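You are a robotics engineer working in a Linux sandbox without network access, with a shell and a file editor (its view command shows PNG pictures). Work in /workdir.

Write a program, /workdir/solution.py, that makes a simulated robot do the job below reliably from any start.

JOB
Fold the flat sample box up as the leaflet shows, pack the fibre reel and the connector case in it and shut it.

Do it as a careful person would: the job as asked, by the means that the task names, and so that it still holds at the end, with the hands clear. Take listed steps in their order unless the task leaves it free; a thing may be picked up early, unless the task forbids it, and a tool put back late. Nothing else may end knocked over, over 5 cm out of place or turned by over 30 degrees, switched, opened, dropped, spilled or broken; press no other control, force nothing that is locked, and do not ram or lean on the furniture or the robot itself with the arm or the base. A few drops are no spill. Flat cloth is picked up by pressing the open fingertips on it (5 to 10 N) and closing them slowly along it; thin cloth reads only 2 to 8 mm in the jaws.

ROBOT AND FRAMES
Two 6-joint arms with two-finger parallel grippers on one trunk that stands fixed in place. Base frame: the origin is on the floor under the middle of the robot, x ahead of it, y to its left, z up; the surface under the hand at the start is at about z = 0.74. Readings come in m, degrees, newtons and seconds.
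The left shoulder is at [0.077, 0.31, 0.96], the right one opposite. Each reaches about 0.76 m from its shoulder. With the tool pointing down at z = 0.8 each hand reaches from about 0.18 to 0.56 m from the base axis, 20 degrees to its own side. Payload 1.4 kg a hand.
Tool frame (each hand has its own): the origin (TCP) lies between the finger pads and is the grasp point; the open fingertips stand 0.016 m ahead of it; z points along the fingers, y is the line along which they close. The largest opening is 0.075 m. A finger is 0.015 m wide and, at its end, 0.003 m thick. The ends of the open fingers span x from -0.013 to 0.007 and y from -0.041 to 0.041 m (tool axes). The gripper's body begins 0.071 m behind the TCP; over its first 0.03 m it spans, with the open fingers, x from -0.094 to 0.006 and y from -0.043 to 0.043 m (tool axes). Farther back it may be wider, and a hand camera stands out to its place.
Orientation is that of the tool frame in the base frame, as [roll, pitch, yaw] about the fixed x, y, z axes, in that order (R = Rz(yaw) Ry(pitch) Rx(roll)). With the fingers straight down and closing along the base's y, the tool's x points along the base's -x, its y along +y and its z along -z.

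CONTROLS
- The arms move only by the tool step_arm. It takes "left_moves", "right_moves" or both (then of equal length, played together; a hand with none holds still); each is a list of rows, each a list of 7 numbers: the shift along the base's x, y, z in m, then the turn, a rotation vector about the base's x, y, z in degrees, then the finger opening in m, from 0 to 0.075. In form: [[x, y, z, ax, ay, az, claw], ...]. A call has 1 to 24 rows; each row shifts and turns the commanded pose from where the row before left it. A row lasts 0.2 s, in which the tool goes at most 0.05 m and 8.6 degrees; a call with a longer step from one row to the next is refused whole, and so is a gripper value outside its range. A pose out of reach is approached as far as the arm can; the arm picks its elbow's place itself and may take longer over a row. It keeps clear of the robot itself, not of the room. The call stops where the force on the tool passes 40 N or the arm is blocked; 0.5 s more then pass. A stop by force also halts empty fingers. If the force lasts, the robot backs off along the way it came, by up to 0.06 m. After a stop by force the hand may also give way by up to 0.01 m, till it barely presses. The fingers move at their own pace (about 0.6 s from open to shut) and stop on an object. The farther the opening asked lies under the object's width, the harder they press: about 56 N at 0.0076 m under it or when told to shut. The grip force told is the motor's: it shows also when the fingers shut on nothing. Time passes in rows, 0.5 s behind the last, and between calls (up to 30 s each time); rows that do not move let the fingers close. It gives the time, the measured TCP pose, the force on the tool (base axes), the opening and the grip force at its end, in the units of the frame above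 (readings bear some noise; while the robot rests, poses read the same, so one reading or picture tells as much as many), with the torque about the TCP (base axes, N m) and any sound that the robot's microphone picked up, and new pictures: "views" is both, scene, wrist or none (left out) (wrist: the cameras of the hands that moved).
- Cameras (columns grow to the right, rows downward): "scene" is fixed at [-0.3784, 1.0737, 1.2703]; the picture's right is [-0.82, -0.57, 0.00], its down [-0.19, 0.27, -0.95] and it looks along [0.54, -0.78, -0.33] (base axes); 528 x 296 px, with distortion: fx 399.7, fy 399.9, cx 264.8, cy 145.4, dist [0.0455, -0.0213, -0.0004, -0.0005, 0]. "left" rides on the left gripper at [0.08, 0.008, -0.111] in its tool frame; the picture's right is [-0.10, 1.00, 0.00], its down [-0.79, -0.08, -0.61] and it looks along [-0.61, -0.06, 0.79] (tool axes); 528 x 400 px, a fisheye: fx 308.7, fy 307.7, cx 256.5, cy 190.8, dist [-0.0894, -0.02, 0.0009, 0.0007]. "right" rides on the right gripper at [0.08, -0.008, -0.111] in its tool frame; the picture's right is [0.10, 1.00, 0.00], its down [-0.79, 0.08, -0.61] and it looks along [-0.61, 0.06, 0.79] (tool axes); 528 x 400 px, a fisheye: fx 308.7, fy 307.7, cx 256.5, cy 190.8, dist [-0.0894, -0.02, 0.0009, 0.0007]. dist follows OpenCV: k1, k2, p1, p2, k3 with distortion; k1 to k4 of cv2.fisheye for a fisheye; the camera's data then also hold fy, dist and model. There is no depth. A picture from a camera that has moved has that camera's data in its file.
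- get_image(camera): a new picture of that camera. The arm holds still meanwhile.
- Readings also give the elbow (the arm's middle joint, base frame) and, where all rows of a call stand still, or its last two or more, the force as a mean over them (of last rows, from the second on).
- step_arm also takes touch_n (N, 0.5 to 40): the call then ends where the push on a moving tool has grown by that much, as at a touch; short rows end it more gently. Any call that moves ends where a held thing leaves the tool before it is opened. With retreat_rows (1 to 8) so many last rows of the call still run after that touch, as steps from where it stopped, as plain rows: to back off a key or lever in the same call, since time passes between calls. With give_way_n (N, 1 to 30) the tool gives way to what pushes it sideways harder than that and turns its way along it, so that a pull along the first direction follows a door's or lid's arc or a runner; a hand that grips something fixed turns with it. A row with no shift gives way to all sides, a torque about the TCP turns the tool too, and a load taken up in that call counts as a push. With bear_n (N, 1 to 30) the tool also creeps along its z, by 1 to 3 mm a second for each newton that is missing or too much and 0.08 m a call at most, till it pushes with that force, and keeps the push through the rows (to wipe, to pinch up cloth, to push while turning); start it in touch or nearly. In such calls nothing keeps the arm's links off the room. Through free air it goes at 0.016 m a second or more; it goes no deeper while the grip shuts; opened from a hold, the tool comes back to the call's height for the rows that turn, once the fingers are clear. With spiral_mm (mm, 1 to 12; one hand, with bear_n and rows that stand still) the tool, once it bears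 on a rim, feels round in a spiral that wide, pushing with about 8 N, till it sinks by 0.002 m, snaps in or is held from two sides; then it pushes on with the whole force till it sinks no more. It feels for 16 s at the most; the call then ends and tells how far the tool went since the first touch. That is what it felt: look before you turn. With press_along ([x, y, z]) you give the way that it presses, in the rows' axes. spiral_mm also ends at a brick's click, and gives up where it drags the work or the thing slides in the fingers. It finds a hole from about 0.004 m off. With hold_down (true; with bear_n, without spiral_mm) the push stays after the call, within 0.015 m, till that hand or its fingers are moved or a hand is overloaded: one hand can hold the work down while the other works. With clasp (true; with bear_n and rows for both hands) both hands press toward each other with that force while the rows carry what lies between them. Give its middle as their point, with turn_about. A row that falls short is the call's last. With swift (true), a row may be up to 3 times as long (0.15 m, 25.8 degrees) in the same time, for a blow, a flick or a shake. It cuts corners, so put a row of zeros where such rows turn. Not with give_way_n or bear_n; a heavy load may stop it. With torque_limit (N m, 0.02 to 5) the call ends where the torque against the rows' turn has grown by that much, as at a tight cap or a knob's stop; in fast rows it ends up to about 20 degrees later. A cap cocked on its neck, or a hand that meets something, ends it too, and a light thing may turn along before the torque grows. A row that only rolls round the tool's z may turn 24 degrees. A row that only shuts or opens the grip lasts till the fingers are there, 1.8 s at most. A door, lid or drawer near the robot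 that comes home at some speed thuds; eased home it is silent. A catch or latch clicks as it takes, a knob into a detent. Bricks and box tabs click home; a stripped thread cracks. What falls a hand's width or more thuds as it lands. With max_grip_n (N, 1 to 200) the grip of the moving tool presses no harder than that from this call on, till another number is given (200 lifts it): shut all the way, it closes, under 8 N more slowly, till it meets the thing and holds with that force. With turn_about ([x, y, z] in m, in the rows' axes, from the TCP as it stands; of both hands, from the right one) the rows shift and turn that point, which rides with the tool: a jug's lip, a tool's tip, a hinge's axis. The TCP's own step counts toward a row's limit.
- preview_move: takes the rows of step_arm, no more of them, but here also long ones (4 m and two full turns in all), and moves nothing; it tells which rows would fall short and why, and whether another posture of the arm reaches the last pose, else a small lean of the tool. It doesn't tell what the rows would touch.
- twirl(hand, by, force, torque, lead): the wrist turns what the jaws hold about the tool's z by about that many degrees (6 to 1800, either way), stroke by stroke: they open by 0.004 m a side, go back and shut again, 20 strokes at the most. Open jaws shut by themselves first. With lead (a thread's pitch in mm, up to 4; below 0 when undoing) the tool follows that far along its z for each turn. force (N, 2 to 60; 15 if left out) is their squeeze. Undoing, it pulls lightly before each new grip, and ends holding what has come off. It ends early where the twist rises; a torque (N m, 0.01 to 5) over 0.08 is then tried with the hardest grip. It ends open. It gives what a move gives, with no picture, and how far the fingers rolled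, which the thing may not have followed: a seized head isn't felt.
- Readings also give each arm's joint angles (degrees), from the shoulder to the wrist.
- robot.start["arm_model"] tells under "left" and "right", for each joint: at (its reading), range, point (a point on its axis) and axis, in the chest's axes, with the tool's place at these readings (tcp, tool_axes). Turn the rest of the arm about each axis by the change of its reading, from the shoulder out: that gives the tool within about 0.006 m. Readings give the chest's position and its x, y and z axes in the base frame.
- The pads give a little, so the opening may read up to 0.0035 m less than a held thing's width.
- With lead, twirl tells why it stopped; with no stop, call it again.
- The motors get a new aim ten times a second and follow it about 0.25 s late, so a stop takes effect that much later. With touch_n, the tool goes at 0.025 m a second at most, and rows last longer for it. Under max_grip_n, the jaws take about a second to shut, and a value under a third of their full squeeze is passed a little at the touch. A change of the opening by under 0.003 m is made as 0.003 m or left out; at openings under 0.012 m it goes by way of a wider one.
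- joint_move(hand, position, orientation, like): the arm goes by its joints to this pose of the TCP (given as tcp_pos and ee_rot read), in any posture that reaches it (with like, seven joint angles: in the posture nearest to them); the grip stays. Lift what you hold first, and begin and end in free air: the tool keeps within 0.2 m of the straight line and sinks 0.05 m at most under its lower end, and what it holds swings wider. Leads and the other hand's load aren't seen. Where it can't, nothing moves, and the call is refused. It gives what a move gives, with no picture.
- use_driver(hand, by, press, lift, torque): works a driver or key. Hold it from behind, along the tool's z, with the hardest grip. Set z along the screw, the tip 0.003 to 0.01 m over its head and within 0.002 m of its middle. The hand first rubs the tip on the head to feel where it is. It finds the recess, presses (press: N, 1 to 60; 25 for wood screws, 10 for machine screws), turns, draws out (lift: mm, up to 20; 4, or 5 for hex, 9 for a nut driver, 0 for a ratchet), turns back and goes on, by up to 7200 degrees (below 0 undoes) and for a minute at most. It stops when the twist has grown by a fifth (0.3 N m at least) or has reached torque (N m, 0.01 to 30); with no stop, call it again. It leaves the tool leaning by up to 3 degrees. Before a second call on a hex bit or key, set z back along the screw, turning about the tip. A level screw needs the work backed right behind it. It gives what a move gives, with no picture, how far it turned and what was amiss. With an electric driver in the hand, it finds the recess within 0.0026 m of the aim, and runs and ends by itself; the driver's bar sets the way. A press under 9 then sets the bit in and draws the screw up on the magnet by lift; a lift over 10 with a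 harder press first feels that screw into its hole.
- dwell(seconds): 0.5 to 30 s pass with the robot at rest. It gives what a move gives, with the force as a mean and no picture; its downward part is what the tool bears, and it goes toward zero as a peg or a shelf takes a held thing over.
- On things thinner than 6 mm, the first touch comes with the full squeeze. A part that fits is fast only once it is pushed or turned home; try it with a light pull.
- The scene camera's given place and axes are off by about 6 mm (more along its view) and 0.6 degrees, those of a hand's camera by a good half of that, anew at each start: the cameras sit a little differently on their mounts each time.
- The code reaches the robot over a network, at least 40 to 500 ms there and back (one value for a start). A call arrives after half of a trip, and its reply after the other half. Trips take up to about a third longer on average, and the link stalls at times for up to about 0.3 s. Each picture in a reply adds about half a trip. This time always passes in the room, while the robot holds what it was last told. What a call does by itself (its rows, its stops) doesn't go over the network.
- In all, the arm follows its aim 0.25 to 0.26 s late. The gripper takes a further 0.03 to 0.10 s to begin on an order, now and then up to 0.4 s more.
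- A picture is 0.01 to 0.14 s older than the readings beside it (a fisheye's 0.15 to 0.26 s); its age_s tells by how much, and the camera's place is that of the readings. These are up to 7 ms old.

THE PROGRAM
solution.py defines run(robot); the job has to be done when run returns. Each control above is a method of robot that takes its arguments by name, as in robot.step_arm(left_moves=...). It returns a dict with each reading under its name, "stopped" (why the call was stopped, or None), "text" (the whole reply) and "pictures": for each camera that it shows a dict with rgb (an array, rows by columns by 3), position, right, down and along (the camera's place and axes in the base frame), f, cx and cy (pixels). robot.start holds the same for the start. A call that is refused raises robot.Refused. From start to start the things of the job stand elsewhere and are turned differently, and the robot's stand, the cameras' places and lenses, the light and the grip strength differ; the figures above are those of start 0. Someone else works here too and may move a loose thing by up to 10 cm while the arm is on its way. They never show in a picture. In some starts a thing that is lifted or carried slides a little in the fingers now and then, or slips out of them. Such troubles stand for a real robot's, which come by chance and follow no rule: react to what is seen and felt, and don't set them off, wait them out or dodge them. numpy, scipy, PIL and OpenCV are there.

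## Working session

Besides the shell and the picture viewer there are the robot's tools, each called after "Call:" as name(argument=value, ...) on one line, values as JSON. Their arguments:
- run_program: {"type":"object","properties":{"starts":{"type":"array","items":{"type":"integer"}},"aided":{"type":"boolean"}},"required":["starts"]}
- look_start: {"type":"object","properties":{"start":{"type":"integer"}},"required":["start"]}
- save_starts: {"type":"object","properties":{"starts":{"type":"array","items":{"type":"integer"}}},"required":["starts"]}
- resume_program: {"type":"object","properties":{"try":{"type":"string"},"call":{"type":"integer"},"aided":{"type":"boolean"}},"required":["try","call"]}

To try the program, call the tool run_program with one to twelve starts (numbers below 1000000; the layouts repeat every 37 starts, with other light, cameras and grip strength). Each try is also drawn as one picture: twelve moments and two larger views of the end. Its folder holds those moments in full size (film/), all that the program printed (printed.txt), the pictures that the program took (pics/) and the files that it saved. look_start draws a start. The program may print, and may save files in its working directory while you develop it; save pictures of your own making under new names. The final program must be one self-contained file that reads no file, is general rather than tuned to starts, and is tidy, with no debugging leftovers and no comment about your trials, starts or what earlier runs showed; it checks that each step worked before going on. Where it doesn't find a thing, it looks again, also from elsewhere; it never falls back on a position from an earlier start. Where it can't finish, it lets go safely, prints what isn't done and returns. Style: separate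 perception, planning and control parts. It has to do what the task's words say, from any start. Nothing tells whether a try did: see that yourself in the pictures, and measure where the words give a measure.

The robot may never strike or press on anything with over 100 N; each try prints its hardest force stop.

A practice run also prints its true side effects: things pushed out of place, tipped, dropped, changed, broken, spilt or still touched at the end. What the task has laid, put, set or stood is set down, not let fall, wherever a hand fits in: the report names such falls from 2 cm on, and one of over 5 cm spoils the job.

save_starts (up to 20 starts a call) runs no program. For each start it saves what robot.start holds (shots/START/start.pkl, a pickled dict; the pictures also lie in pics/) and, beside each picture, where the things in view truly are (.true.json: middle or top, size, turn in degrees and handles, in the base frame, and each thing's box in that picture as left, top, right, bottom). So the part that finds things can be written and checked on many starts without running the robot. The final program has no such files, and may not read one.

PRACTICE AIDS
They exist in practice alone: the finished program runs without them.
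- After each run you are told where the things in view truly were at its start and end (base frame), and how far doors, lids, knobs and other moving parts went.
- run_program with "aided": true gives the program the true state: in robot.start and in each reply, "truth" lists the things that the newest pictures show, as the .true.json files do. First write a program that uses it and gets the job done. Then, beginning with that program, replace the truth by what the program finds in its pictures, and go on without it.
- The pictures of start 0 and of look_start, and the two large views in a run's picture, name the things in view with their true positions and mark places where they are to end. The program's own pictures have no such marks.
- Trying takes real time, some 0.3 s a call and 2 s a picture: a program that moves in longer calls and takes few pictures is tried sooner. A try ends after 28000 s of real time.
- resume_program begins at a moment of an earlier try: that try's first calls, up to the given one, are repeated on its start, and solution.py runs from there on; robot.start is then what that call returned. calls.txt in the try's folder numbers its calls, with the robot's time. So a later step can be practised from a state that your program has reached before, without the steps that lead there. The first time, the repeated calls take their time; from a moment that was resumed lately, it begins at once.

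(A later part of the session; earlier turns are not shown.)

```bash
cd /workdir; cat src/62_ways.py
```

```text
CREASE_MOMENT = 1.25    # N m for each metre of crease

# kind of panel: reach from crease to edge, length of crease, places along it, places of the holding hand
FOLDS = {
    "side": (0.043, 0.146, (-0.04, 0, 0.03), (0.06, 0.085), (-0.045, 0, 0.045)),
    "wing": (0.035, 0.132, (-0.012, 0.015, 0.04), (0.055, 0.08), (-0.025, 0.005, 0.04)),
    "flap": (0.035, 0.157, (-0.045, 0, 0.045), (0.055, 0.07), (-0.045, 0, 0.045)),
    "front": (0.0915, 0.174, (-0.015, 0.015), (0.06, 0.085), (-0.045, 0, 0.045)),
    "lid": (0.178, 0.164, (-0.035, 0, 0.035), (0.018,), (-0.035, 0, 0.035)),
    "back": (0.221, 0.173, (-0.04, 0, 0.04), (0.03, 0.06), (-0.045, 0, 0.045)),
}


def kind(name):
    return name[0] if isinstance(name, tuple) else name


class Hold:
    """Shut fingers that press a spot of the card onto the table. Until then the spot stands off by `sprung`."""

    FINE = 0.0001

    def __init__(self, hand, spot, rotation, press, cost=0.0):
        self.hand, self.spot, self.rotation, self.press, self.cost = hand, spot, rotation, press, cost
        self.corner = lowest_corner(rotation)
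        self.sprung = np.zeros(3)

    def goal(self, height=0.0, force=(0, 0, 0), sprung=0.0):
        point = self.spot + height * UP + sprung * self.sprung
        return Goal(placed(point, self.rotation, self.corner), 0.0, force, self.corner)

    def pressing(self, against=(0, 0, 0)):
        """Press, and meet the level part of a force that the other hand puts on the card."""
        along = self.rotation[:, 2] * 0.3 * self.press * max(0, 1 - norm(against) / 3)
        return self.goal(0, (along - against) * (1, 1, 0) - self.press * UP)

    def keys(self):
        return [self.pressing()]

    @classmethod
    def options(cls, hand, spots, press):
        s = 1 if hand == "left" else -1
        for spot, direction, angle, camera in product(spots, (75, 105, 135), (12, 27, 40), (-90, 90, 180)):
            yield cls(hand, spot, tilted(s * direction, angle, s * (direction + camera)), press, 0.0001 * angle)


class Drag(Hold):
    """Fingers that press on the card and slide it over the table."""

    def __init__(self, hand, spot, rotation, shift, cost=0.0):
        super().__init__(hand, spot, rotation, 8.0, cost)
        self.shift = shift

    def sliding(self, share):
        force = self.press * (0.55 * self.shift / norm(self.shift) - UP)
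        pose = placed(self.spot + share * self.shift, self.rotation, self.corner)
        return Goal(pose, 0.0, force, self.corner)

    def keys(self):
        return [self.sliding(0), self.sliding(1)]

    @classmethod
    def options(cls, hand, spots, shift):
        s = 1 if hand == "left" else -1
        for (rank, spot), angle, camera in product(enumerate(spots), (3, 15), (90, 135, 180, 225)):
            rotation = tilted(np.degrees(np.arctan2(0.3 * s - spot[1], 0.06 - spot[0])), angle, s * camera)
            yield cls(hand, spot, rotation, shift, 0.0002 * angle + 0.003 * rank)


class Carry:
    """Fingers that take a standing wall by its faces and lead the box to another pose."""

    FINE = 0.0002

    def __init__(self, hand, box, grasp, opening, poses, cost=0.0):
        self.hand, self.box, self.grasp, self.opening, self.poses, self.cost = hand, box, grasp, opening, poses, cost

    def goal(self, pose, height=0.0, width=0.0):
        return Goal(frame(height * UP) @ pose @ self.grasp, width)

    def keys(self):
        poses = self.poses[:1] + self.poses[::max(1, len(self.poses) // 3)][1:] + self.poses[-1:]
        return [Goal(pose @ self.grasp, 0.03 if i else self.opening, box=self.box.at(pose)) for i, pose in enumerate(poses)]

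    @classmethod
    def options(cls, hand, box, wall, poses):
        opening = min(OPEN, 0.024 + 2 * WALL * abs(np.cos(np.radians(box.angle(wall)))))
        for along, camera, lean in product((0, -0.04, 0.04), (90, -90), (0, -18, 18)):
            grasp = box.crease(wall, along) @ placed((0.003 * (wall == "front"), 0, 0.02), ry(2) @ stance(camera, lean))
            yield cls(hand, box, inv(box.pose) @ grasp, opening, poses, 0.0002 * abs(lean) + 0.02 * abs(along))


class Stroke:
    """The way of the fingertips round a crease, in the crease's frame; angles are the panel's."""

    FINE, STEER = 0.0005, 0
    MIDDLE = np.array([0.001, 0, TIP])

    def __init__(self, hand, crease, length, moment, camera, tilt, lean, cost=0.0):
        self.hand, self.crease, self.length, self.moment, self.cost = hand, crease, length, moment, cost
        self.camera, self.tilt, self.lean = camera, tilt, lean

    def rotation(self, angle):
        return ry(-self.tilt) @ stance(self.camera, self.lean)

    def ahead(self, direction, angle=0):
        """How far the shut fingertips reach from their middle in a direction."""
        along = self.rotation(angle)[::2].T @ direction
        return abs(along[:2]) @ (0.006, 0.003)

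    def goal(self, tip, force=(0, 0), angle=0):
        pose = self.crease @ placed((tip[0], 0, tip[1]), self.rotation(angle), self.MIDDLE)
        return Goal(pose, 0.0, self.crease[:3, :3] @ (force[0], 0, force[1]))

    def tip_of(self, tool):
        return apply(inv(self.crease) @ tool, self.MIDDLE)[::2]

    @staticmethod
    def axes(angle):
        """Directions out along the panel and round the crease."""
        cosine, sine = np.cos(np.radians(angle)), np.sin(np.radians(angle))
        return np.array([-cosine, sine]), np.array([sine, cosine])

    def behind(self, angle, radius):
        """Where the fingertips are when they push on the panel's outer face."""
        out, onward = self.axes(angle)
        return radius * out - (CARD / 2 + self.ahead(onward, angle)) * onward

    def progress(self, tool, near):
        """The angle, near a guess, that the stroke has come to, and how far the tool is off its way there."""
        angles = near + np.arange(-40, 25, 0.5)
        misses = [norm(self.tip_of(self.pushing(angle).pose) - self.tip_of(tool)) for angle in angles]
        return angles[np.argmin(misses)], min(misses)

    def force(self, angle, inward, share=1.0):
        out, onward = self.axes(angle)
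        return share * self.moment / self.length * onward - inward * out


class Prise(Stroke):
    """Upright fingertips bear on the cut edge of a long flat panel and lift it by friction."""

    TOP, GRIP = 26, 6.5

    def offset(self):
        return np.array([-self.ahead((1, 0)), self.ahead((0, -1))])

    def tip(self, angle):
        out, onward = self.axes(angle)
        return self.length * out - CARD / 2 * onward + self.offset()

    def keys(self):
        return [self.goal(self.tip(0) - (0.012, 0)), self.goal(self.tip(14), self.force(14, self.GRIP, 1.2)),
                self.goal(self.tip(self.TOP), self.force(self.TOP, self.GRIP, 0.82))]

    @classmethod
    def options(cls, hand, crease, length, moment):
        for camera in (90, -90):
            yield cls(hand, crease, length, moment, camera, -1, 0)


class Lift(Stroke):
    """Slanting fingers stand on the table under a panel's edge and lift the edge that lies on them."""

    INSIDE, LYING, TOP = 0.014, 0.012, 60

    def low(self, inside=INSIDE):
        """The tips on the table, so far inside the edge of the flat panel."""
        return np.array([inside - self.length - self.ahead((1, 0)), self.ahead((0, -1)) - CARD / 2])

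    def anchored(self):
        goal = self.goal(self.low() - (0, 0.001))
        return Goal(goal.pose, 0.0, 3 * goal.pose[:3, 2])

    def start(self):
        """About the angle of the panel when its edge lies on the fingers and its crease on the table."""
        return np.degrees(self.LYING / self.length)

    def tip(self, angle):
        return self.low() + self.length * (self.axes(angle)[0] - self.axes(self.start())[0])

    def pushing(self, angle, share=1.0):
        inward = np.interp(angle + self.tilt, (45, 90), (1.1, 0.5)) * self.moment / self.length
        return self.goal(self.tip(angle), self.force(angle, max(inward * min(share, 1.5), 0.3), share))

    def keys(self):
        return [self.goal(self.low(-0.022) + (0, 0.03)), self.anchored(),
                self.pushing(self.start() + 5), self.pushing(self.TOP)]

    @classmethod
    def options(cls, hand, crease, length, moment):
        for camera, tilt, lean in product((90, -90), (45, 35), (0, 15, -15)):
            yield cls(hand, crease, length, moment, camera, tilt, lean, 0.0002 * (45 - tilt + abs(lean)))


class Pinch(Stroke):
    """Slanting open fingers go round an edge that stands off the table, shut on it and turn its panel up.

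    `rocking` is the motion by which the box has been tipped to get the edge off the table.
    The turn goes round the panel's crease, or round the next one, which lies `root` beyond it."""

    DEPTH = 0.017

    def __init__(self, *arguments, start, turn, root, rocking):
        super().__init__(*arguments)
        self.start, self.turn, self.root, self.rocking = start, turn, root, rocking
        self.aligned = 90 - self.tilt

    def forked(self, angle, below=0.0, above=0.0, short=0.0):
        """The lower finger at the edge and the upper fingertip on the panel, or with these gaps, or short of it."""
        (up, across), (out, onward) = self.axes(self.aligned), self.axes(angle)
        slant = np.radians(max(self.aligned - angle, 0))
        width = min(self.DEPTH * np.tan(slant) + CARD / np.cos(slant) + below + above, OPEN)
        tip = self.length * out - CARD / 2 * onward - self.DEPTH * up + (width / 2 - below) * across - (short, 0)
        return Goal(self.rocking @ self.goal(tip).pose, width)

    def fork(self, short=0.0):
        return self.forked(self.start, 0.008, 0.028, short)

    def turned(self, share):
        pivot = self.crease @ frame((self.root, 0, 0))
        pose = inv(self.rocking) @ self.forked(self.aligned).pose
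        return Goal(frame(0.002 * UP) @ pivot @ frame((0, 0, 0), ry(share * self.turn)) @ inv(pivot) @ pose, 0.0)

    def keys(self):
        return [self.fork(0.04), self.fork(), self.forked(self.aligned), self.turned(0), self.turned(1)]

    @classmethod
    def options(cls, hand, crease, length, **details):
        for camera, tilt, lean, end in product((90, -90), (45, 35), (0, 17, -17), (105, 85)):
            yield cls(hand, crease, length, 0, camera, tilt, lean, 0.0001 * (45 - tilt + abs(lean) + (105 - end) / 2),
                      turn=end + tilt - 90, **details)


class Sweep(Stroke):
    """The fingers reach under a lifted panel and lay it over, flat onto its parent."""

    STEER, depth = 350, 0.011

    def tip(self, angle):
        flush = 99 - self.tilt
        if angle >= flush:
            return self.behind(angle, self.length - self.depth)
        out, onward = self.axes(angle)
        up, forward = self.axes(flush)
        return self.length * out - CARD / 2 * onward - self.depth * up - self.ahead(forward) * forward

    def pushing(self, angle, share=1.0):
        return self.goal(self.tip(angle), self.force(angle - 6, 0, 1.08 * share * self.length / (self.length - self.depth)))

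    def keys(self):
        return [self.pushing(45, 0), self.pushing(105), self.pushing(165)]

    @classmethod
    def options(cls, hand, crease, length, moment):
        for camera, tilt, lean in product((90, -90), (22, 33, 10), (0, 18, -18)):
            yield cls(hand, crease, length, moment, camera, tilt, lean, 0.0001 * (abs(22 - tilt) + abs(lean)))


class Tuck(Stroke):
    """The fingertips lead an ear round its upright crease. They push it low, to spare the side."""

    def rotation(self, angle):
        down = -np.sign(self.crease[2, 1])
        upright = np.array([[1, 0, 0], [0, 0, down], [0, -down, 0]])
        tilt = np.interp(angle, (50, 135), (16, -11))
        return rx(down * tilt) @ rz(down * self.lean) @ ry(self.camera) @ upright

    def pushing(self, angle, share=1.0):
        return self.goal(self.behind(angle, self.length), self.force(angle, 0, share), angle)

    def ready(self, angle):
        return self.goal(self.behind(angle, self.length) - 0.024 * self.axes(angle)[1], angle=angle)

    def keys(self):
        return [self.ready(-30), self.pushing(90), self.pushing(160)]

    @classmethod
    def options(cls, hand, crease, length, moment):
        for camera, lean in product((0, -25, 25), (-3, -14, -25)):
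            yield cls(hand, crease, length, moment, camera, 0, lean, 0.0001 * (abs(camera) + abs(lean + 12)))


class Roll(Stroke):
    """The inner finger of the open hand raises the front wall and rolls the inner wall over,
    while the outer finger backs the front wall. The angle is that of the inner wall."""

    RIM, RADIUS, DEPTH, THICK, SEAT = 0.0068, 0.029, 0.012, 0.009, 17

    def rotation(self, angle):
        return ry(-np.interp(angle, (200, 255), (self.tilt, 0))) @ stance(self.camera, self.lean)

    def pushing(self, angle, share=1.0):
        wall = min(angle, 90)
        out, onward = self.axes(angle)
        rim = WALL * self.axes(wall)[0] + self.RIM * self.axes((wall + angle) / 2)[0]
        rotation = self.rotation(angle)
        across, up = ry(-np.interp(angle, (200, 255), (self.tilt, 0)))[::2, ::2].T
        if angle < 99 - self.tilt:
            tip = rim + (self.RADIUS + self.DEPTH) * out - self.DEPTH * self.axes(99 - self.tilt)[0]
        else:
            tip = rim + self.RADIUS * out
        pad = tip - CARD / 2 * onward - 0.003 * across * (across @ onward > 0)
        backing = pad[0] + CARD / 2 + np.interp(angle, (180, 215), (0.009, 0))
        width = 0.048 if angle < 180 else np.clip(backing / across[0], 0.0095, 0.048)
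        middle = pad - across * width / 2
        lever = np.interp(angle, (80, 110), (self.length, self.RADIUS + self.RIM))
        push = self.moment / lever * onward - np.interp(angle, (30, 70, 120), (3, 1.5, 0)) * out
        if angle > 150:
            push = np.array([max(push[0], 0) + 1, push[1]])
        pose = self.crease @ placed((middle[0], 0, middle[1]), rotation, self.MIDDLE)
        return Goal(pose, width, share * self.crease[:3, :3] @ (push[0], 0, push[1]))

    def astride(self, height, width, force=(0, 0), tilt=0):
        """The fingers on both sides of the rolled wall, the outer one at its face."""
        middle = self.crease @ frame((width / 2 - CARD / 2, 0, 0.028), ry(tilt))
        pose = middle @ placed((0, 0, height - 0.028), self.rotation(270), self.MIDDLE)
        return Goal(pose, width if width > self.THICK else 0.0, self.crease[:3, :3] @ (force[0], 0, force[1]))

    def seating(self, tilt):
        """Shut on the wall and leaning inward, the hand draws the inner wall down, and its tabs into their slots."""
        return self.astride(0.014, self.THICK, (0, -2), tilt)

    def keys(self):
        return [self.pushing(angle) for angle in (20, 90, 170)] + [self.astride(0.003, 0.029), self.seating(self.SEAT)]

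    @classmethod
    def options(cls, hand, crease, length, moment):
        for camera, lean in product((90, -90), (0, 15, -15)):
            yield cls(hand, crease, length, moment, camera, 14, lean, 0.0002 * abs(lean))


class Raise(Stroke):
    """The fingertips raise the back wall by the lid's hinge.

    The angle is the back wall's. A lid that lies too low for the hand is first lifted by its edge."""

    NEAR = 0.009

    def __init__(self, *arguments, box):
        super().__init__(*arguments)
        self.box = box
        self.rest, self.roomy = box.angle("back") + box.angle("lid"), 116 - self.tilt
        self.low = self.rest < self.roomy - 12
        self.start = box.angle("back") + 0.18 * max(0, self.roomy - self.rest)
        edge = apply(inv(self.crease), box.on("lid", 0, FLAP_Y))
        self.depth = np.clip((edge[2] - 0.009) / np.cos(np.radians(self.tilt)), 0.02, 0.045)

    def on_lid(self, wall, lid, tip, push, pull):
        """A goal for angles of the back wall and of the lid from level; the tip is given from the lid's hinge."""
        out, onward = self.axes(lid)
        goal = self.goal(WALL * self.axes(wall)[0] + tip, push * (onward + pull * out), lid)
        goal.box = self.box.folded({"back": wall, "lid": lid - wall})
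        return goal

    def lifting(self, lid):
        wall = np.interp(lid, (self.rest, self.roomy), (self.box.angle("back"), self.start))
        flush, push = 104 - self.tilt, 0.8 * self.moment / LID * np.clip((lid - self.rest) / 25, 0, 1)
        if lid >= flush:
            return self.on_lid(wall, lid, self.behind(lid, LID - self.depth), 1.3 * push, 0)
        up, forward = self.axes(flush)
        tip = LID * self.axes(lid)[0] - self.depth * up - (self.ahead(forward) + CARD / 2) * forward
        return self.on_lid(wall, lid, tip, push, np.interp(lid, (30, flush), (-0.6, 0)))

    def sliding(self, radius, drag=0.6):
        push = 0.55 * self.moment / max(radius, 0.045)
        return self.on_lid(self.start, self.roomy, self.behind(self.roomy, radius), push, -drag)

    def pushing(self, angle, share=1.0):
        lid = max(self.roomy + 0.3 * (angle - self.start), angle + max(self.box.angle("lid"), 28) + 7)
        lever = self.NEAR + WALL * np.cos(np.radians(lid - angle))
        return self.on_lid(angle, lid, self.behind(lid, self.NEAR), share * self.moment / lever,
                           np.interp(lid - angle, (35, 60), (0.15, 0.4)))

    def ready(self):
        goal = self.lifting(self.rest) if self.low else self.pushing(self.start, 0)
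        return Goal(frame(-0.02 * self.crease[:3, 0]) @ goal.pose, 0.0, box=self.box.folded({"lid": 90}))

    def keys(self):
        pushes = [self.pushing(angle) for angle in (self.start + 12, 90)]
        pushes[0].box = pushes[1].box
        return [self.ready()] + [self.lifting(self.roomy)] * int(self.low) + pushes

    @classmethod
    def options(cls, hand, crease, length, moment, **details):
        for camera, tilt, lean in product((90, -90), (45, 36), (0, 18, -18)):
            yield cls(hand, crease, length, moment, camera, tilt, lean, 0.0002 * (45 - tilt + abs(lean) / 2), **details)


class Shut(Stroke):
    """The fingertips push the lid, and with it the back wall, over the box. The angle is the lid's from the table."""

    STEER, RADIUS, WAITING = 150, 0.05, 144

    def __init__(self, *arguments, box):
        super().__init__(*arguments)
        self.box, self.start = box, box.angle("back") + box.angle("lid")

    def rotation(self, angle):
        return ry(-np.interp(angle, (95, 165), (self.tilt, 32))) @ stance(self.camera, self.lean)

    def wall(self, angle):
        return np.interp(angle, (min(self.start, 140), 145, 160), (self.box.angle("back"), 88, 90))

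    def bearing(self, angle, force):
        goal = self.goal(WALL * self.axes(self.wall(angle))[0] + self.behind(angle, self.RADIUS), force, angle)
        goal.box = self.box.folded({"back": self.wall(angle), "lid": angle - self.wall(angle)})
        return goal

    def pushing(self, angle, share=1.0):
        out, onward = self.axes(angle)
        lever = self.RADIUS + WALL * np.cos(np.radians(angle - self.wall(angle)))
        return self.bearing(angle, 0.85 * share * self.moment / lever * (onward + 0.15 * out))

    def keys(self):
        return [self.pushing(max(self.start, 75), 0), self.pushing(120), self.bearing(165, (5.5, -10)), self.bearing(180, (3, -15))]

    @classmethod
    def options(cls, hand, crease, length, moment, **details):
        for camera, tilt, lean in product((90, -90), (45, 36), (0, 18, -18)):
            yield cls(hand, crease, length, moment, camera, tilt, lean, 0.0002 * (45 - tilt + abs(lean) / 2), **details)


class Shoehorn(Stroke):
    """Fingers at the front wall. They hold the box by its rim, then catch the edge of the springy flap
    on their face and lead it in behind the rim. The angle is their tilt away from the lid."""

    LEANING = 38

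    def rotation(self, angle):
        return ry(angle) @ stance(self.camera, self.lean)

    def hold(self):
        return Hold(self.hand, apply(self.crease, (0.151, 0, 0.0445)), self.goal((0, 0), angle=self.LEANING).pose[:3, :3], 9)

    def stages(self, lid, flap):
        """Rows of: the lid's angle, the force of the hand on the lid (2), and the tips (2), force (2) and tilt of this one."""
        landing = max(lid, 156)
        out, onward = self.axes(landing + flap)
        up, forward = self.axes(90 + self.LEANING)
        edge = (0, WALL) + LID * self.axes(landing)[0] + TUCK * out - CARD / 2 * onward
        first, bent = edge - 0.01 * up + 0.0046 * forward, np.array([0.139, 0.055])
        push = np.interp(flap, (45, 70, 90), (4.2, 3, 1.5))
        return np.array([(lid, 1.3, -2, *first, 0, 0, self.LEANING),
                         (landing, 2.2, -5.5, *first, -0.9, 1.2, self.LEANING),
                         (landing + 1, 1.8 + 0.7 * push, -6.5, *(first + bent) / 2, -0.7 * push, 1.5, 30),
                         (160, 2.2 + push, -8, *bent, -push, 1.8, 20),
                         (163, 2.2 + push, -9, 0.139, 0.049, -push, 2, 10),
                         (168, 2.2 + push, -12, 0.139, 0.049, -push, 2.5, 10),
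                         (174, 5, -15, 0.14, 0.049, -2.5, 2.5, 10)])

    def leading(self, stage, shift=(0, 0)):
        return self.goal(stage[3:5] + shift, stage[5:7], stage[7])

    def keys(self):
        return [self.hold().pressing(), self.leading(self.stages(150, 65)[-2])]

    @classmethod
    def options(cls, hand, crease):
        for camera, lean in product((90, -90), (0, 15, -15)):
            yield cls(hand, crease, 0, 0, camera, 0, lean, 0.0002 * abs(lean))


class Transfer:
    """Fingers that take an item by its sides and set it down elsewhere, by way of some poses."""

    FINE = 0.0002

    def __init__(self, hand, item, grasp, target, cost=0.0):
        self.hand, self.item, self.grasp, self.target, self.cost = hand, item, grasp, target, cost
        self.loose, self.way = item.size[1] + 0.012, []

    def goal(self, pose, width, height=0.0):
        return Goal(frame(height * UP) @ pose @ self.grasp, width)

    def keys(self):
        return [self.goal(self.item.pose, OPEN), self.goal(self.target, self.loose),
                self.goal(self.target, self.loose, 0.04)]

    @staticmethod
    def grasps(item):
        for camera, lean in product(range(0, 360, 30 if item.name == "reel" else 180), (0, 15, -15, 30, -28, 45, -40)):
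            yield placed((0, 0, 0.012), stance(camera, lean), (0, 0, 0.008)), 0.0001 * abs(lean)
```

```bash
cd /workdir; cat src/70_act.py
```

```text
# ---------------------------------------------------------------------------
# Control: the moves of the job
# ---------------------------------------------------------------------------

class Worker:
    """Carries out what the planner has chosen."""

    def __init__(self, rig, planner):
        self.rig, self.planner = rig, planner
        self.hold = self.busy = None

    def go(self, hand, goal):
        """Through free air to a goal. The other hand makes way if it has to, and takes up its hold again."""
        rig, hold = self.rig, self.hold
        end = rig.joints(hand, goal.pose)
        width = rig.servos[hand].width if goal.width is None else goal.width
        for attempt in range(3):
            way, lack = self.planner.route(hand, end, width)
            if (attempt or lack > (0.015 if self.hold else 0.006)) and self.retire(other(hand)):
                way, lack = self.planner.route(hand, end, width)
            if lack < 0.025 and rig.play({hand: rig.swing(hand, way, width)}):
                rig.servos[hand].learn()
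                if hold:
                    with self.staying(hand):
                        self.press(hold)
                return
        raise Trouble(f"the {hand} hand has no free way")

    @contextmanager
    def staying(self, hand):
        """Meanwhile this hand does not make way."""
        before, self.busy = self.busy, hand
        try:
            yield
        finally:
            self.busy = before

    def rests(self, hand):
        return norm(self.rig.aim(hand)[:3, 3] - rest_pose(hand)[:3, 3]) < 0.02

    def retire(self, hand):
        """Send a hand to its place of rest; tells whether it went."""
        if hand == self.busy or self.rests(hand):
            return False
        if self.hold and self.hold.hand == hand:
            self.let_go()
        for _ in range(3):
            if not self.rests(hand):
                way, _ = self.planner.route(hand, self.rig.joints(hand, rest_pose(hand)), self.rig.servos[hand].width)
                self.rig.play({hand: self.rig.swing(hand, way, self.rig.servos[hand].width)})
        return True

    def make_way(self, option):
        """Send the other hand off if it stands where an option is to be carried out."""
        reach = self.planner.reach(option.hand, option.keys())
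        if reach.balls is not None and reach.leeway_to(self.planner.parked(other(option.hand))) < 0.012:
            self.retire(other(option.hand))

    def press(self, hold):
        if hold is self.hold:
            return
        self.let_go()
        self.make_way(hold)
        self.go(hold.hand, hold.goal(0.04 if hold.sprung.any() else 0.06, sprung=1))
        self.rig.move(hold.hand, hold.goal(0.008, sprung=1), hold.goal(sprung=1), hold.goal(), hold.pressing())
        self.hold = hold

    def let_go(self):
        if self.hold:
            hold, self.hold = self.hold, None
            hold.spot = np.r_[apply(self.rig.tool(hold.hand), hold.corner)[:2], hold.spot[2]]
            if hold.sprung.any():
                self.rig.move(hold.hand, hold.goal(), hold.goal(0.003, sprung=1), step=0.004)
                self.rig.move(hold.hand, hold.goal(0.04, sprung=1), step=0.012)
            else:
                self.rig.move(hold.hand, hold.goal(), hold.goal(0.065), step=0.012)

    def follow(self, hand, goals, met=0.7, **options):
        """One goal a row, while the holding hand meets a share of the force."""
        tracks = {hand: goals}
        if self.hold:
            tracks[self.hold.hand] = [self.hold.pressing(met * goal.wrench[:3]) for goal in goals]
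        return self.rig.play({name: [(self.rig.joints(name, goal.pose), goal.width, goal.wrench) for goal in track]
                              for name, track in tracks.items()}, **options)

    def drive(self, stroke, rest, start, end, stride, tolerance=2.5):
        """Push a panel that rests at one angle to another, a stride at a time; the push grows while the panel
        lags. Returns the angle that it reached."""
        rig, hand, reached, share, drift = self.rig, stroke.hand, start, 1.0, 0.0
        plane = stroke.crease[:3, :3:2]
        for _ in range(int((end - start) / stride) + 4):
            aim = min(reached + stride, end)
            rows = int(np.radians(aim - reached) * stroke.length / 0.005) + 2
            inward = np.clip(stroke.STEER * drift, -2, 3)
            self.follow(hand, [stroke.pushing(angle, share * crease_strain(angle, rest)).plus(-inward * plane @ stroke.axes(angle)[0])
                               for angle in np.linspace(reached, aim, rows + 1)[1:]])
            reached, miss = stroke.progress(rig.tool(hand), aim)
            drift = (stroke.tip_of(rig.tool(hand)) - stroke.tip_of(stroke.pushing(reached).pose)) @ stroke.axes(reached)[0]
            self.note("drive", aim, reached, 1000 * drift, 10 * share)
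            if reached > end - tolerance or miss > 0.016:
                break
            lag = norm(stroke.pushing(aim).pose[:3, 3] - stroke.pushing(reached).pose[:3, 3]) * np.sign(aim - reached)
            onward = plane @ stroke.axes(reached)[1]
            missing = 0.7 * lag * stiffness(hand, rig.servos[hand].q, onward)
            share = np.clip(share + np.clip(missing / stroke.moment * stroke.length, -0.3, 0.35), 0.3, 2.1)
        return reached

    def relax(self, stroke, rest, reached):
        """Go back along a stroke, so that the panel springs back gently."""
        rest = max(rest, springs_back(reached))
        back = rest - 0.008 / np.radians(stroke.length)
        rows = int(np.radians(reached - back) * stroke.length / 0.007) + 3
        self.follow(stroke.hand, [stroke.pushing(angle, 0.7 * crease_strain(angle, rest))
                                  for angle in np.linspace(reached, back, rows + 1)[1:]])

    def rise(self, hand, height=0.06):
        """Go straight up, as far as the arm can."""
        poses = [frame(share * height * UP) @ self.rig.aim(hand) for share in (1, 0.7, 0.4, 0)]
        self.rig.move(hand, Goal(next((pose for pose in poses if joint_room(self.rig.model(hand).joints(pose)) > 0.5), poses[-1])),
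                      step=0.012)

    def above(self, goal, height):
        return Goal(frame(height * UP) @ goal.pose, goal.width)

    def drag(self, drag):
        self.press(drag)
        self.hold = None
        rows = int(norm(drag.shift) / 0.006) + 2
        self.follow(drag.hand, [drag.sliding(share) for share in np.r_[np.linspace(0, 1, rows), 1, 1]])
        self.hold = drag
        self.let_go()

    def carry(self, carry):
        rig, hand, first, last = self.rig, carry.hand, carry.poses[0], carry.poses[-1]
        self.let_go()
        self.make_way(carry)
        if self.take_wall(hand, carry.goal(first, 0, carry.opening)):
            rig.move(hand, *[carry.goal(pose, 0.003) for pose in carry.poses], carry.goal(last), degrees=2.5)
            rig.settle(hand, 0.002, 1)
        rig.grip(hand, carry.opening)
        self.rise(hand, 0.055)

    def prise(self, stroke):
        """Lift a flat panel by its edge. Returns the angle that it reached.

        The tips land beside the edge and push toward it while they are slowly relieved. So only the
        wrist yields, and they are still on the table when they meet the edge."""
        rig, hand, grip = self.rig, stroke.hand, stroke.GRIP
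        beside = stroke.tip(0) - (0.007, 0)
        self.go(hand, stroke.goal(beside + (-0.003, 0.05)))
        rig.move(hand, stroke.goal(beside + (-0.001, 0.011)))
        rig.settle(hand, 0.003)
        rig.move(hand, stroke.goal(beside), stroke.goal(beside - (0, 0.001), (0, -4)), step=0.003)
        landed = stroke.tip_of(rig.tool(hand))
        self.follow(hand, [stroke.goal(beside - (0, 0.001), (share * grip, -4)) for share in (0.4, 0.7, 1)]
                    + [stroke.goal(beside + (0, 0.0006 * row - 0.001), (grip, 0.6 * row - 4)) for row in range(6)], 0.4)
        shift = np.array([stroke.tip_of(rig.tool(hand))[0], landed[1] + 0.001]) - stroke.tip(0)
        self.note("land", 1000 * (landed - stroke.tip(0)), 1000 * (stroke.tip_of(rig.tool(hand)) - stroke.tip(0)))
        best, level = 0, shift * (1, 0)
        for angles in np.array_split(np.r_[0.3, 0.8, 1.5, np.linspace(2.5, stroke.TOP, 17)], 3):
            self.follow(hand, [stroke.goal(level + stroke.tip(angle), stroke.force(angle, grip, 0.82 * min(1, angle / 13)))
                               for angle in angles], 0.4)
            x, z = stroke.tip_of(rig.tool(hand)) - shift - stroke.offset()
            self.note("prise", angles[-1], np.degrees(np.arctan2(z, -x)), 1000 * (np.hypot(x, z) - stroke.length))
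            if abs(np.hypot(x, z) - stroke.length) > 0.015:
                break
            best = np.degrees(np.arctan2(z, -x))
        rest = springs_back(best)
        self.follow(hand, [stroke.goal(level + stroke.tip(angle), stroke.force(angle, grip * share, 0.6 * share))
                           for angle, share in zip(np.linspace(angles[-1], rest, 11)[1:], np.linspace(0.9, 0.3, 10))], 0.4)
        rig.move(hand, stroke.goal(level + stroke.tip(rest) + (-0.006, 0.001)),
                 stroke.goal(level + stroke.tip(rest) + (-0.018, 0.025)))
        return best

    def take_wall(self, hand, goal):
        """Grip a standing wall; tells whether there is one between the fingers."""
        self.go(hand, self.above(goal, 0.05))
        self.rig.move(hand, goal)
        self.rig.settle(hand)
        return self.rig.grasp(hand, 20) > 0.001

    def lift(self, stroke):
        """Get the fingers under the lid's edge and bend the lid so far that it stays well off the table."""
        rig, hand = self.rig, stroke.hand
        self.go(hand, stroke.goal(stroke.low(-0.025) + (0, 0.05)))
        rig.move(hand, stroke.goal(stroke.low(-0.016) + (0, 0.011)), stroke.goal(stroke.low(0.007) + (0, 0.009)))
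        rig.settle(hand, 0.003)
        rig.move(hand, stroke.goal(stroke.low() + (0, 0.001)), stroke.anchored(), step=0.004)
        self.relax(stroke, 0, self.drive(stroke, 0, stroke.start(), stroke.TOP, 20))
        clear = np.maximum(stroke.tip_of(rig.aim(hand)) - (0.022, 0), (-1, stroke.low()[1] + 0.008))
        rig.move(hand, stroke.goal(clear), stroke.goal(clear + (-0.008, 0.035)))

    def pinch(self, stroke, hold):
        """Take a panel by its edge and turn it up. While the jaws shut, the hand rises ahead of them."""
        rig, hand = self.rig, stroke.hand
        self.make_way(stroke)
        self.go(hand, self.above(stroke.fork(0.04), 0.04))
        rig.move(hand, stroke.fork(0.04), stroke.fork())
        rig.settle(hand)
        self.note("under")
        rig.move(hand, stroke.forked(stroke.start, 0.002, 0.004), step=0.004, max_grip_n=25)
        self.note("propped")
        goals = [stroke.forked(angle) for angle in np.linspace(stroke.start, stroke.aligned, 9)]
        widths = [goal.width if goal.width > 0.013 else 0.0 for goal in goals]
        self.follow(hand, [Goal(goal.pose, width) for goal, width in zip(goals + 3 * goals[-1:], widths[:1] + widths + [0, 0])])
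        thickness = rig.width(hand)
        self.note("pinch", 10000 * thickness)
        if thickness > 0.001:
            self.let_go()
            rig.move(hand, stroke.turned(0), step=0.005, degrees=2)
            if hold:
                with self.staying(hand):
                    self.press(hold)
            rig.move(hand, *[stroke.turned(share) for share in np.linspace(0, 1, 6)], degrees=4)
            self.note("pinch", 10000 * rig.width(hand))
            rig.move(hand, *[stroke.turned(share) for share in np.linspace(1, 0.3, 5)], degrees=5)
        rig.grip(hand, 0.03)
        rig.move(hand, Goal(rig.aim(hand) @ frame((0, 0, -0.04))), step=0.012)

    def note(self, *what):
        pass

    def sweep(self, stroke, start, end, seconds):
        """Lay a panel that stands ajar over to the angle `end`."""
        rig, hand = self.rig, stroke.hand
        low = -CARD / 2 + stroke.ahead((0, -1)) + 0.003
        under = np.maximum(stroke.tip(start - 3), (-1, low))
        self.go(hand, stroke.goal((under[0] - 0.016, stroke.length + 0.025)))
        rig.move(hand, stroke.goal(under - (0.013, 0)))
        rig.settle(hand)
        rig.move(hand, stroke.goal(under), step=0.004)
        self.crease(stroke, start, start - 3, end, 17, seconds)
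        self.rise(hand, 0.045)

    def crease(self, stroke, rest, start, end, stride, seconds):
        """Bend a panel to the angle `end`, keep it there a while and let it spring back."""
        reached = self.drive(stroke, rest, start, end, stride)
        if seconds:
            self.rig.robot.dwell(seconds=seconds)
        self.relax(stroke, rest, reached)

    def tuck(self, stroke, start, end, seconds):
        """Lead an ear from its angle round to the angle `end`."""
        rig, hand = self.rig, stroke.hand
        self.go(hand, self.above(stroke.ready(start), 0.055))
        rig.move(hand, stroke.ready(start), stroke.pushing(start - 14, 0))
        rig.settle(hand)
        self.crease(stroke, start, start - 14, end, 45, seconds)
        self.rise(hand, 0.055)

    def roll(self, stroke, start):
        """Raise the front wall, roll the inner wall over the ears and squeeze it home."""
        rig, hand = self.rig, stroke.hand
        ready = stroke.pushing(start, 0)
        ready.pose = frame(-0.014 * stroke.crease[:3, 0]) @ ready.pose
        self.go(hand, self.above(ready, 0.05))
        rig.move(hand, ready)
        rig.settle(hand)
        rig.move(hand, stroke.pushing(start, 0), step=0.005)
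        reached = self.drive(stroke, start, start, 95, 32, 8)
        reached = self.drive(stroke, start, reached, 185, 24, 5)
        self.follow(hand, [stroke.pushing(angle) for angle in np.r_[np.arange(reached, 208, 4), 208]], max_grip_n=15)
        rig.clicks = 0
        for attempt in range(4):
            if attempt % 2 == 0:
                self.squeeze_home(stroke)
            rig.move(hand, stroke.astride(0.014, 0.016, (0, 3)), stroke.astride(0.014, 0.016), step=0.004)
            self.follow(hand, [stroke.seating(0)] * 5 + [stroke.seating(tilt) for tilt in np.linspace(0, stroke.SEAT, 8)]
                        + [stroke.seating(stroke.SEAT)] * 2, max_grip_n=22 + 4 * attempt)
            self.note("roll", 1000 * stroke.tip_of(rig.tool(hand)), 10000 * rig.width(hand))
            if rig.clicks:
                break
            rig.move(hand, stroke.astride(0.014, 0.02, tilt=stroke.SEAT), stroke.astride(0.014, 0.018))
        rig.move(hand, stroke.astride(0.016, 0.026, tilt=stroke.SEAT), stroke.astride(0.03, 0.026),
                 stroke.astride(0.07, 0.026))
        self.note("roll")
        return rig.clicks > 0

    def squeeze_home(self, stroke):
        """Go down to the floor astride the half-rolled wall and squeeze its edge over the slots."""
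        rig, hand = self.rig, stroke.hand
        for press in (12, 15, 18):
            top = max(stroke.tip_of(rig.tool(hand))[1], 0.003)
            self.follow(hand, [stroke.astride(0.003 + (top - 0.003) * (1 - share), 0.029 + 0.2 * (top - 0.003) * (1 - share),
                                              (1.5, 5 * (1 - share) - press)) for share in np.r_[np.linspace(0, 1, 8), 1]])
            self.note("roll", 1000 * stroke.tip_of(rig.tool(hand)), 10000 * rig.width(hand))
            if stroke.tip_of(rig.tool(hand))[1] < 0.007:
                break
        self.follow(hand, [stroke.astride(0.002, 0.029, (1, -press)) for press in (8, 4, 1, 0)])
        self.follow(hand, [Goal(stroke.astride(0.003, width).pose, 0.0) for width in (0.024, 0.019, 0.014, *[0.01] * 5)],
                    max_grip_n=30)
        self.note("roll", 1000 * stroke.tip_of(rig.tool(hand)), 10000 * rig.width(hand))

    def raise_back(self, stroke):
        """Bring the fingertips to the lid's hinge and push the back wall upright."""
        rig, hand = self.rig, stroke.hand
        self.go(hand, Goal(frame(0.04 * UP - 0.02 * stroke.crease[:3, 0]) @ stroke.ready().pose, 0.0))
        rig.move(hand, stroke.ready())
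        rig.settle(hand, 0.003)
        if stroke.low:
            rig.move(hand, stroke.lifting(stroke.rest), step=0.005)
            self.follow(hand, [stroke.lifting(angle) for angle in np.r_[np.arange(stroke.rest, stroke.roomy, 3), stroke.roomy]])
            self.note("close", 1000 * (stroke.tip_of(rig.tool(hand)) - stroke.tip_of(rig.aim(hand))))
            self.follow(hand, [stroke.sliding(radius) for radius in np.linspace(stroke.LID - stroke.depth, stroke.NEAR, 15)])
            for drag in (1.2, 2, 3):
                short = stroke.tip_of(rig.tool(hand)) - stroke.tip_of(rig.aim(hand))
                self.note("close", 1000 * short)
                if short @ stroke.axes(stroke.roomy)[0] < 0.005:
                    break
                self.follow(hand, [stroke.sliding(stroke.NEAR, drag)] * 3)
        else:
            rig.move(hand, stroke.pushing(stroke.start, 0), step=0.005)
        return self.drive(stroke, stroke.box.angle("back") - 12, stroke.start, 91, 15)

    def release_back(self, stroke):
        """Let the back wall spring back gently."""
        self.follow(stroke.hand, [stroke.pushing(angle, share) for angle, share in
                                  zip(np.linspace(90, 50, 8), np.linspace(0.7, 0, 8))])
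        away = Goal(frame(-0.025 * stroke.crease[:3, 0]) @ stroke.pushing(50).pose)
        self.rig.move(stroke.hand, away, Goal(frame(0.04 * UP - 0.04 * stroke.crease[:3, 0]) @ away.pose))

    def shut(self, stroke, horn, hold, flap):
        """Push the lid over the box, lead its flap in with the other hand and press it home."""
        rig, hand, forward = self.rig, stroke.hand, stroke.crease[:3, 0]
        lid = stroke.start
        if lid < stroke.WAITING:
            self.press(hold)
        touch = stroke.pushing(lid, 0)
        back = -stroke.crease[:3, :3:2] @ stroke.axes(max(lid, 90))[1]
        self.go(hand, Goal(frame(0.03 * UP + 0.04 * back) @ touch.pose, 0.0))
        rig.move(hand, Goal(frame(0.012 * back) @ touch.pose))
        rig.settle(hand)
        rig.move(hand, touch, step=0.004)
        if lid < stroke.WAITING:
            self.drive(stroke, lid, lid, stroke.WAITING - 1, 22)
            lid = stroke.WAITING
            self.follow(hand, [stroke.pushing(lid, 0.85)] * 2)
        stages, anchor = horn.stages(lid, flap), stroke.tip_of(rig.tool(hand)) - (0, WALL)
        if self.hold:
            self.hold = None
            rig.move(horn.hand, hold.goal(), hold.goal(0.004), step=0.004)
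        else:
            self.go(horn.hand, horn.leading(stages[0], (0.04, 0.005)))
        rig.move(horn.hand, horn.leading(stages[0], (0.01, -0.005)), horn.leading(stages[0]), step=0.005)
        rig.settle(horn.hand)
        self.lead_flap(stroke, horn, stages, anchor)
        rig.move(horn.hand, *[Goal(frame(shift) @ rig.aim(horn.hand)) for shift in (0.022 * forward, 0.045 * forward + 0.05 * UP)],
                 step=0.005)
        rig.move(hand, stroke.bearing(181, (3, -15)), step=0.003)
        rig.robot.dwell(seconds=4)
        rig.move(hand, stroke.bearing(181, (0, 0)), self.above(stroke.bearing(181, (0, 0)), 0.012), step=0.003)
        self.rise(hand, 0.05)

    def lead_flap(self, stroke, horn, stages, anchor):
        """Both hands go through the stages together. The hand on the lid tells how far the box has slid."""
        rig, lead, slid = self.rig, np.zeros(2), np.zeros(2)
        for before, stage in zip(stages, stages[1:]):
            for _ in range(3):
                rows = np.linspace(before, stage, 7)[[1, 2, 3, 4, 5, 6, 6]]
                goals = {stroke.hand: [stroke.bearing(row[0], row[1:3]) for row in rows],
                         horn.hand: [horn.leading(row, slid + lead) for row in rows]}
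                rig.play({hand: [(rig.joints(hand, goal.pose), 0.0, goal.wrench) for goal in track] for hand, track in goals.items()})
                x, z = stroke.tip_of(rig.tool(stroke.hand)) - (0, WALL)
                slid[0] = np.clip(x - np.sqrt(max(anchor @ anchor - z * z, 0)), -0.012, 0.012)
                miss = horn.tip_of(rig.tool(horn.hand)) - stage[3:5] - slid
                lead = np.clip(lead - (0.5, 0.6) * np.where(miss < 0, 0.5 * miss, miss), -0.02, 0.015)
                self.note("close", stage[0], 1000 * slid[0], 1000 * miss)
                before = stage
                if miss[0] < 0.005 or not 159 < stage[0] < 165:
                    break

    def transfer(self, move):
        """From above an item, take it, carry it and set it down; tells whether it stayed in the fingers."""
        rig, hand, item = self.rig, move.hand, move.item

        def holds():
            return abs(rig.width(hand) - item.size[1]) < 0.005

        rig.move(hand, move.goal(item.pose, OPEN, 0.03), move.goal(item.pose, OPEN))
        rig.settle(hand)
        rig.grasp(hand, 20)
        self.note("grasp", 1000 * rig.width(hand))
        held = holds() and rig.move(hand, *[move.goal(pose, 0) for pose in move.way], step=0.012, degrees=4) and holds()
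        if held:
            rig.settle(hand)
            held = rig.move(hand, move.goal(move.target, 0, 0.008), step=0.008) and holds()
        if held:
            rig.settle(hand)
            rig.move(hand, move.goal(move.target, 0, -0.001), step=0.003)
            item.pose = move.target
        elif rig.width(hand) > 0.01:
            self.lower(hand)
        if not held:
            item.pose = on_table(*rig.tool(hand)[:2, 3], heading(item.pose))
        rig.grip(hand, min(OPEN, max(move.loose, rig.width(hand) + 0.012)))
        self.rise(hand, 0.06)
        return held

    def lower(self, hand):
        """Set down what a hand holds, where it is."""
        pose = self.rig.aim(hand)
        self.rig.move(hand, Goal(frame((TABLE_Z + 0.021 - pose[2, 3]) * UP) @ pose), step=0.005)
```

```bash
cd /workdir; cat dev/common.py; cat src/10_arm.py | sed -n 1,200p | grep -n "^def \|^class \|    def \|^[A-Z_, ]* = "; cat src/15_hull.py | tail -32; cat src/40_cal.py
```

```text
import json,pickle,glob,numpy as np,cv2
from scipy.spatial.transform import Rotation as Rot
from scipy.optimize import least_squares
def truth(s):
    T={}
    for c in ['scene','left','right']:
        for t in json.load(open(f'/workdir/shots/{s}/pics/000_{c}.true.json'))['things']: T[t['name']]=t
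    return T
def boxpose(T):
    b=T['flat sample box']; c=np.array(b['centre']); c[2]=0.74
    a=np.radians(b['yaw'])
    num=0j
    for n,xy in (('lid flap',(0,.2799)),('lid',(0,.1912)),('inner wall',(0,-.1476)),('back wall',(0,.0983)),('front wall',(0,-.0983)),('left side',(-.108,0)),('right side',(.108,0))):
        if 'flat sample box '+n in T:
            d=np.array(T['flat sample box '+n]['centre'])-c; num+=complex(d[0],d[1])*complex(xy[0],-xy[1])
    if abs(num)>0:a=np.angle(num)
    M=np.eye(4);M[:3,:3]=Rot.from_euler('z',a).as_matrix();M[:3,3]=c
    return M
def campose(p):
    R=np.array([p['right'],p['down'],p['along']]).T
    u,_,v=np.linalg.svd(R);M=np.eye(4);M[:3,:3]=u@v;M[:3,3]=p['position'];return M
def proj(p,Pc):
    Pc=np.asarray(Pc,float);k=p['dist']
    if p['model']=='fisheye':
        r=np.hypot(Pc[...,0],Pc[...,1])+1e-12;t=np.arctan2(r,Pc[...,2]);t2=t*t
        s=t*(1+t2*(k[0]+t2*(k[1]+t2*(k[2]+t2*k[3]))))/r
        x,y=Pc[...,0]*s,Pc[...,1]*s
    else:
        a,b=Pc[...,0]/Pc[...,2],Pc[...,1]/Pc[...,2];r2=a*a+b*b;s=1+r2*(k[0]+r2*(k[1]+r2*k[4]))
        x=a*s+2*k[2]*a*b+k[3]*(r2+2*a*a);y=b*s+k[2]*(r2+2*b*b)+2*k[3]*a*b
    return np.stack([p['f']*x+p['cx'],p['fy']*y+p['cy']],-1)
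def tr(M,P): return np.asarray(P)@M[:3,:3].T+M[:3,3]
inv=np.linalg.inv
def se3(v):
    M=np.eye(4);M[:3,:3]=Rot.from_rotvec(v[3:]).as_matrix();M[:3,3]=v[:3];return M
def rectify(p,Mcb,res=0.0005,X=(-.15,.15),Y=(-.19,.32),z=.003):
    xs=np.arange(X[0],X[1],res);ys=np.arange(Y[0],Y[1],res)
    P=np.stack([*np.meshgrid(xs,ys,indexing='ij'),np.full((len(xs),len(ys)),z)],-1)
    uv=proj(p,tr(Mcb,P)).astype(np.float32)
    return cv2.remap(p['rgb'],uv[...,0],uv[...,1],cv2.INTER_CUBIC)
def load(f):
    p=json.load(open(f[:-4]+'.json'));p['rgb']=cv2.imread(f)[...,::-1].copy();return p
def save(f,im): cv2.imwrite(f,np.ascontiguousarray(im[...,::-1]))
def grid(ims,n):
    ims=list(ims)
    while len(ims)%n: ims.append(ims[0]*0)
    return np.vstack([np.hstack(ims[i:i+n]) for i in range(0,len(ims),n)])
def unproj(p,uv):
    uv=np.asarray(uv,float);x=(uv[...,0]-p['cx'])/p['f'];y=(uv[...,1]-p['cy'])/p['fy'];k=p['dist']
    if p['model']=='fisheye':
        d=np.hypot(x,y)+1e-12;t=d.copy()
        for _ in range(12):t2=t*t;t=d/(1+t2*(k[0]+t2*(k[1]+t2*(k[2]+t2*k[3]))))
        return np.stack([x/d*np.sin(t),y/d*np.sin(t),np.cos(t)],-1)
    q=cv2.undistortPoints(np.stack([x,y],-1).reshape(-1,1,2),np.eye(3),np.array(k,float)).reshape(uv.shape)
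    v=np.concatenate([q,np.ones(uv.shape[:-1]+(1,))],-1);return v/np.linalg.norm(v,axis=-1,keepdims=True)
5:JOINT_AXES = np.array([[0, 0, -1], [0, 1, 0], [0, 1, 0], [0, 1, 0], [-1, 0, 0], [0, 1, 0]], float)
6:JOINT_POINTS = np.array([[0.06, 0.3, 0.92], [0.08, 0.3, 0.96], [0.08, 0.3, 1.224],
8:JOINT_RANGES = np.radians([[-148, 173], [-88, 118], [2, 175], [-88, 88], [2, 178], [-118, 118]])
9:TOOL_AT_ZERO = frame((0.064, 0.1337, 1.543), rx(90))
10:MIRROR = np.diag([1.0, -1.0, 1.0, 1.0])
11:JOINT_STIFFNESS = np.array([80.0, 80, 80, 10, 10, 10])
12:GEAR_PLAY = np.radians([0.25, 0.1, 0.04, 0.12, 0.2, 0.25])
13:TIP = 0.016
14:OPEN = 0.075
17:def sided(hand, pose):
21:def link_motions(q):
29:def forward(hand, q):
33:def jacobian(hand, q):
44:def inverse(hand, pose):
66:def friction_band(q):
72:def strain_for(hand, q, wrench):
81:def stiffness(hand, q, direction):
87:def joint_room(q):
95:class ArmModel:
98:    SPREAD = np.r_[0.012, 0.008, 0.006, 0.005, 0.008, 0.002, np.radians([0.4, 0.5, 0.5, 2.5, 2, 2.5])]
100:    def __init__(self, hand, errors=np.zeros(12)):
105:    def tool(self, q):
108:    def joints(self, pose):
112:    def hull(self, q, width):
}
FINGERS = slice(0, 2 * len(FINGER_BALLS))
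BULK = slice(FINGERS.stop, None)
GUARDED = slice(FINGERS.stop + len(CAMERA_BALLS), None)
BODY_BLOCKS = np.array([[(-0.09, -0.435, 0.79), (0.162, 0.435, 0.865)],
                        [(-0.08, -0.08, 0), (0.08, 0.08, 0.79)],
                        [(-0.09, -0.04, 0.86), (0, 0.04, 2)]])


def carried(pose, balls):
    return np.c_[apply(pose, balls[:, :3]), balls[:, 3]]


def hull(hand, q, width):
    """Balls (x, y, z, radius) that fill an arm: fingers, camera, palm, then the links."""
    motions = link_motions(q)
    finger = FINGER_BALLS + (0, width / 2, 0, 0)
    tool = np.r_[finger, finger * (1, -1, 1, 1), CAMERA_BALLS, PALM_BALLS]
    balls = np.concatenate([carried(motions[-1] @ TOOL_AT_ZERO, tool)]
                           + [carried(motions[link], own) for link, own in LINK_BALLS.items()])
    return balls if hand == "left" else balls * (1, -1, 1, 1)


def gap_between(a, b):
    return (cdist(a[:, :3], b[:, :3]) - a[:, 3:] - b[:, 3]).min()


def gap_to_block(balls, low, high):
    beyond = np.maximum(low - balls[:, :3], balls[:, :3] - high)
    return (norm(np.maximum(beyond, 0), axis=1) + np.minimum(beyond.max(1), 0) - balls[:, 3]).min()


# ---------------------------------------------------------------------------
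# Calibration: the blank is the target from which both arms learn their errors
# ---------------------------------------------------------------------------

class Calibration:
    """Sightings of the blank by the hand cameras, and the arm errors that explain them."""

    def __init__(self):
        self.models = {hand: ArmModel(hand) for hand in HANDS}
        self.mounts = {}
        self.places = []
        self.sightings = []

    def new_place(self, pose):
        """The blank has been moved to about this pose."""
        self.places.append(np.r_[pose[:2, 3], heading(pose)])

    def place(self):
        return on_table(*self.places[-1])

    def add(self, hand, q, camera_in_blank, weight):
        self.sightings.append((hand, q, len(self.places) - 1, inv(camera_in_blank), weight))

    def solve(self):
        """Fit the errors of both arms and all places of the blank; returns the worst misfit."""
        def unpack(x):
            models = {hand: ArmModel(hand, x[12 * i:12 * i + 12]) for i, hand in enumerate(HANDS)}
            return models, x[24:].reshape(-1, 3)

        def misfit(x):
            models, places = unpack(x)
            blanks = [inv(on_table(*place)) for place in places]
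            errors = [weight @ to_vector(blanks[k] @ models[hand].tool(q) @ self.mounts[hand] @ view)
                      for hand, q, k, view, weight in self.sightings]
            return np.concatenate(errors + [x[:24] / np.tile(ArmModel.SPREAD, 2), (x - start)[24:]])

        start = np.concatenate([self.models[hand].errors for hand in HANDS] + self.places)
        fit = least_squares(misfit, start, loss="soft_l1", f_scale=2, x_scale=0.002, max_nfev=15)
        self.models, places = unpack(fit.x)
        self.places = list(places)
        return abs(fit.fun[:6 * len(self.sightings)]).max()
```

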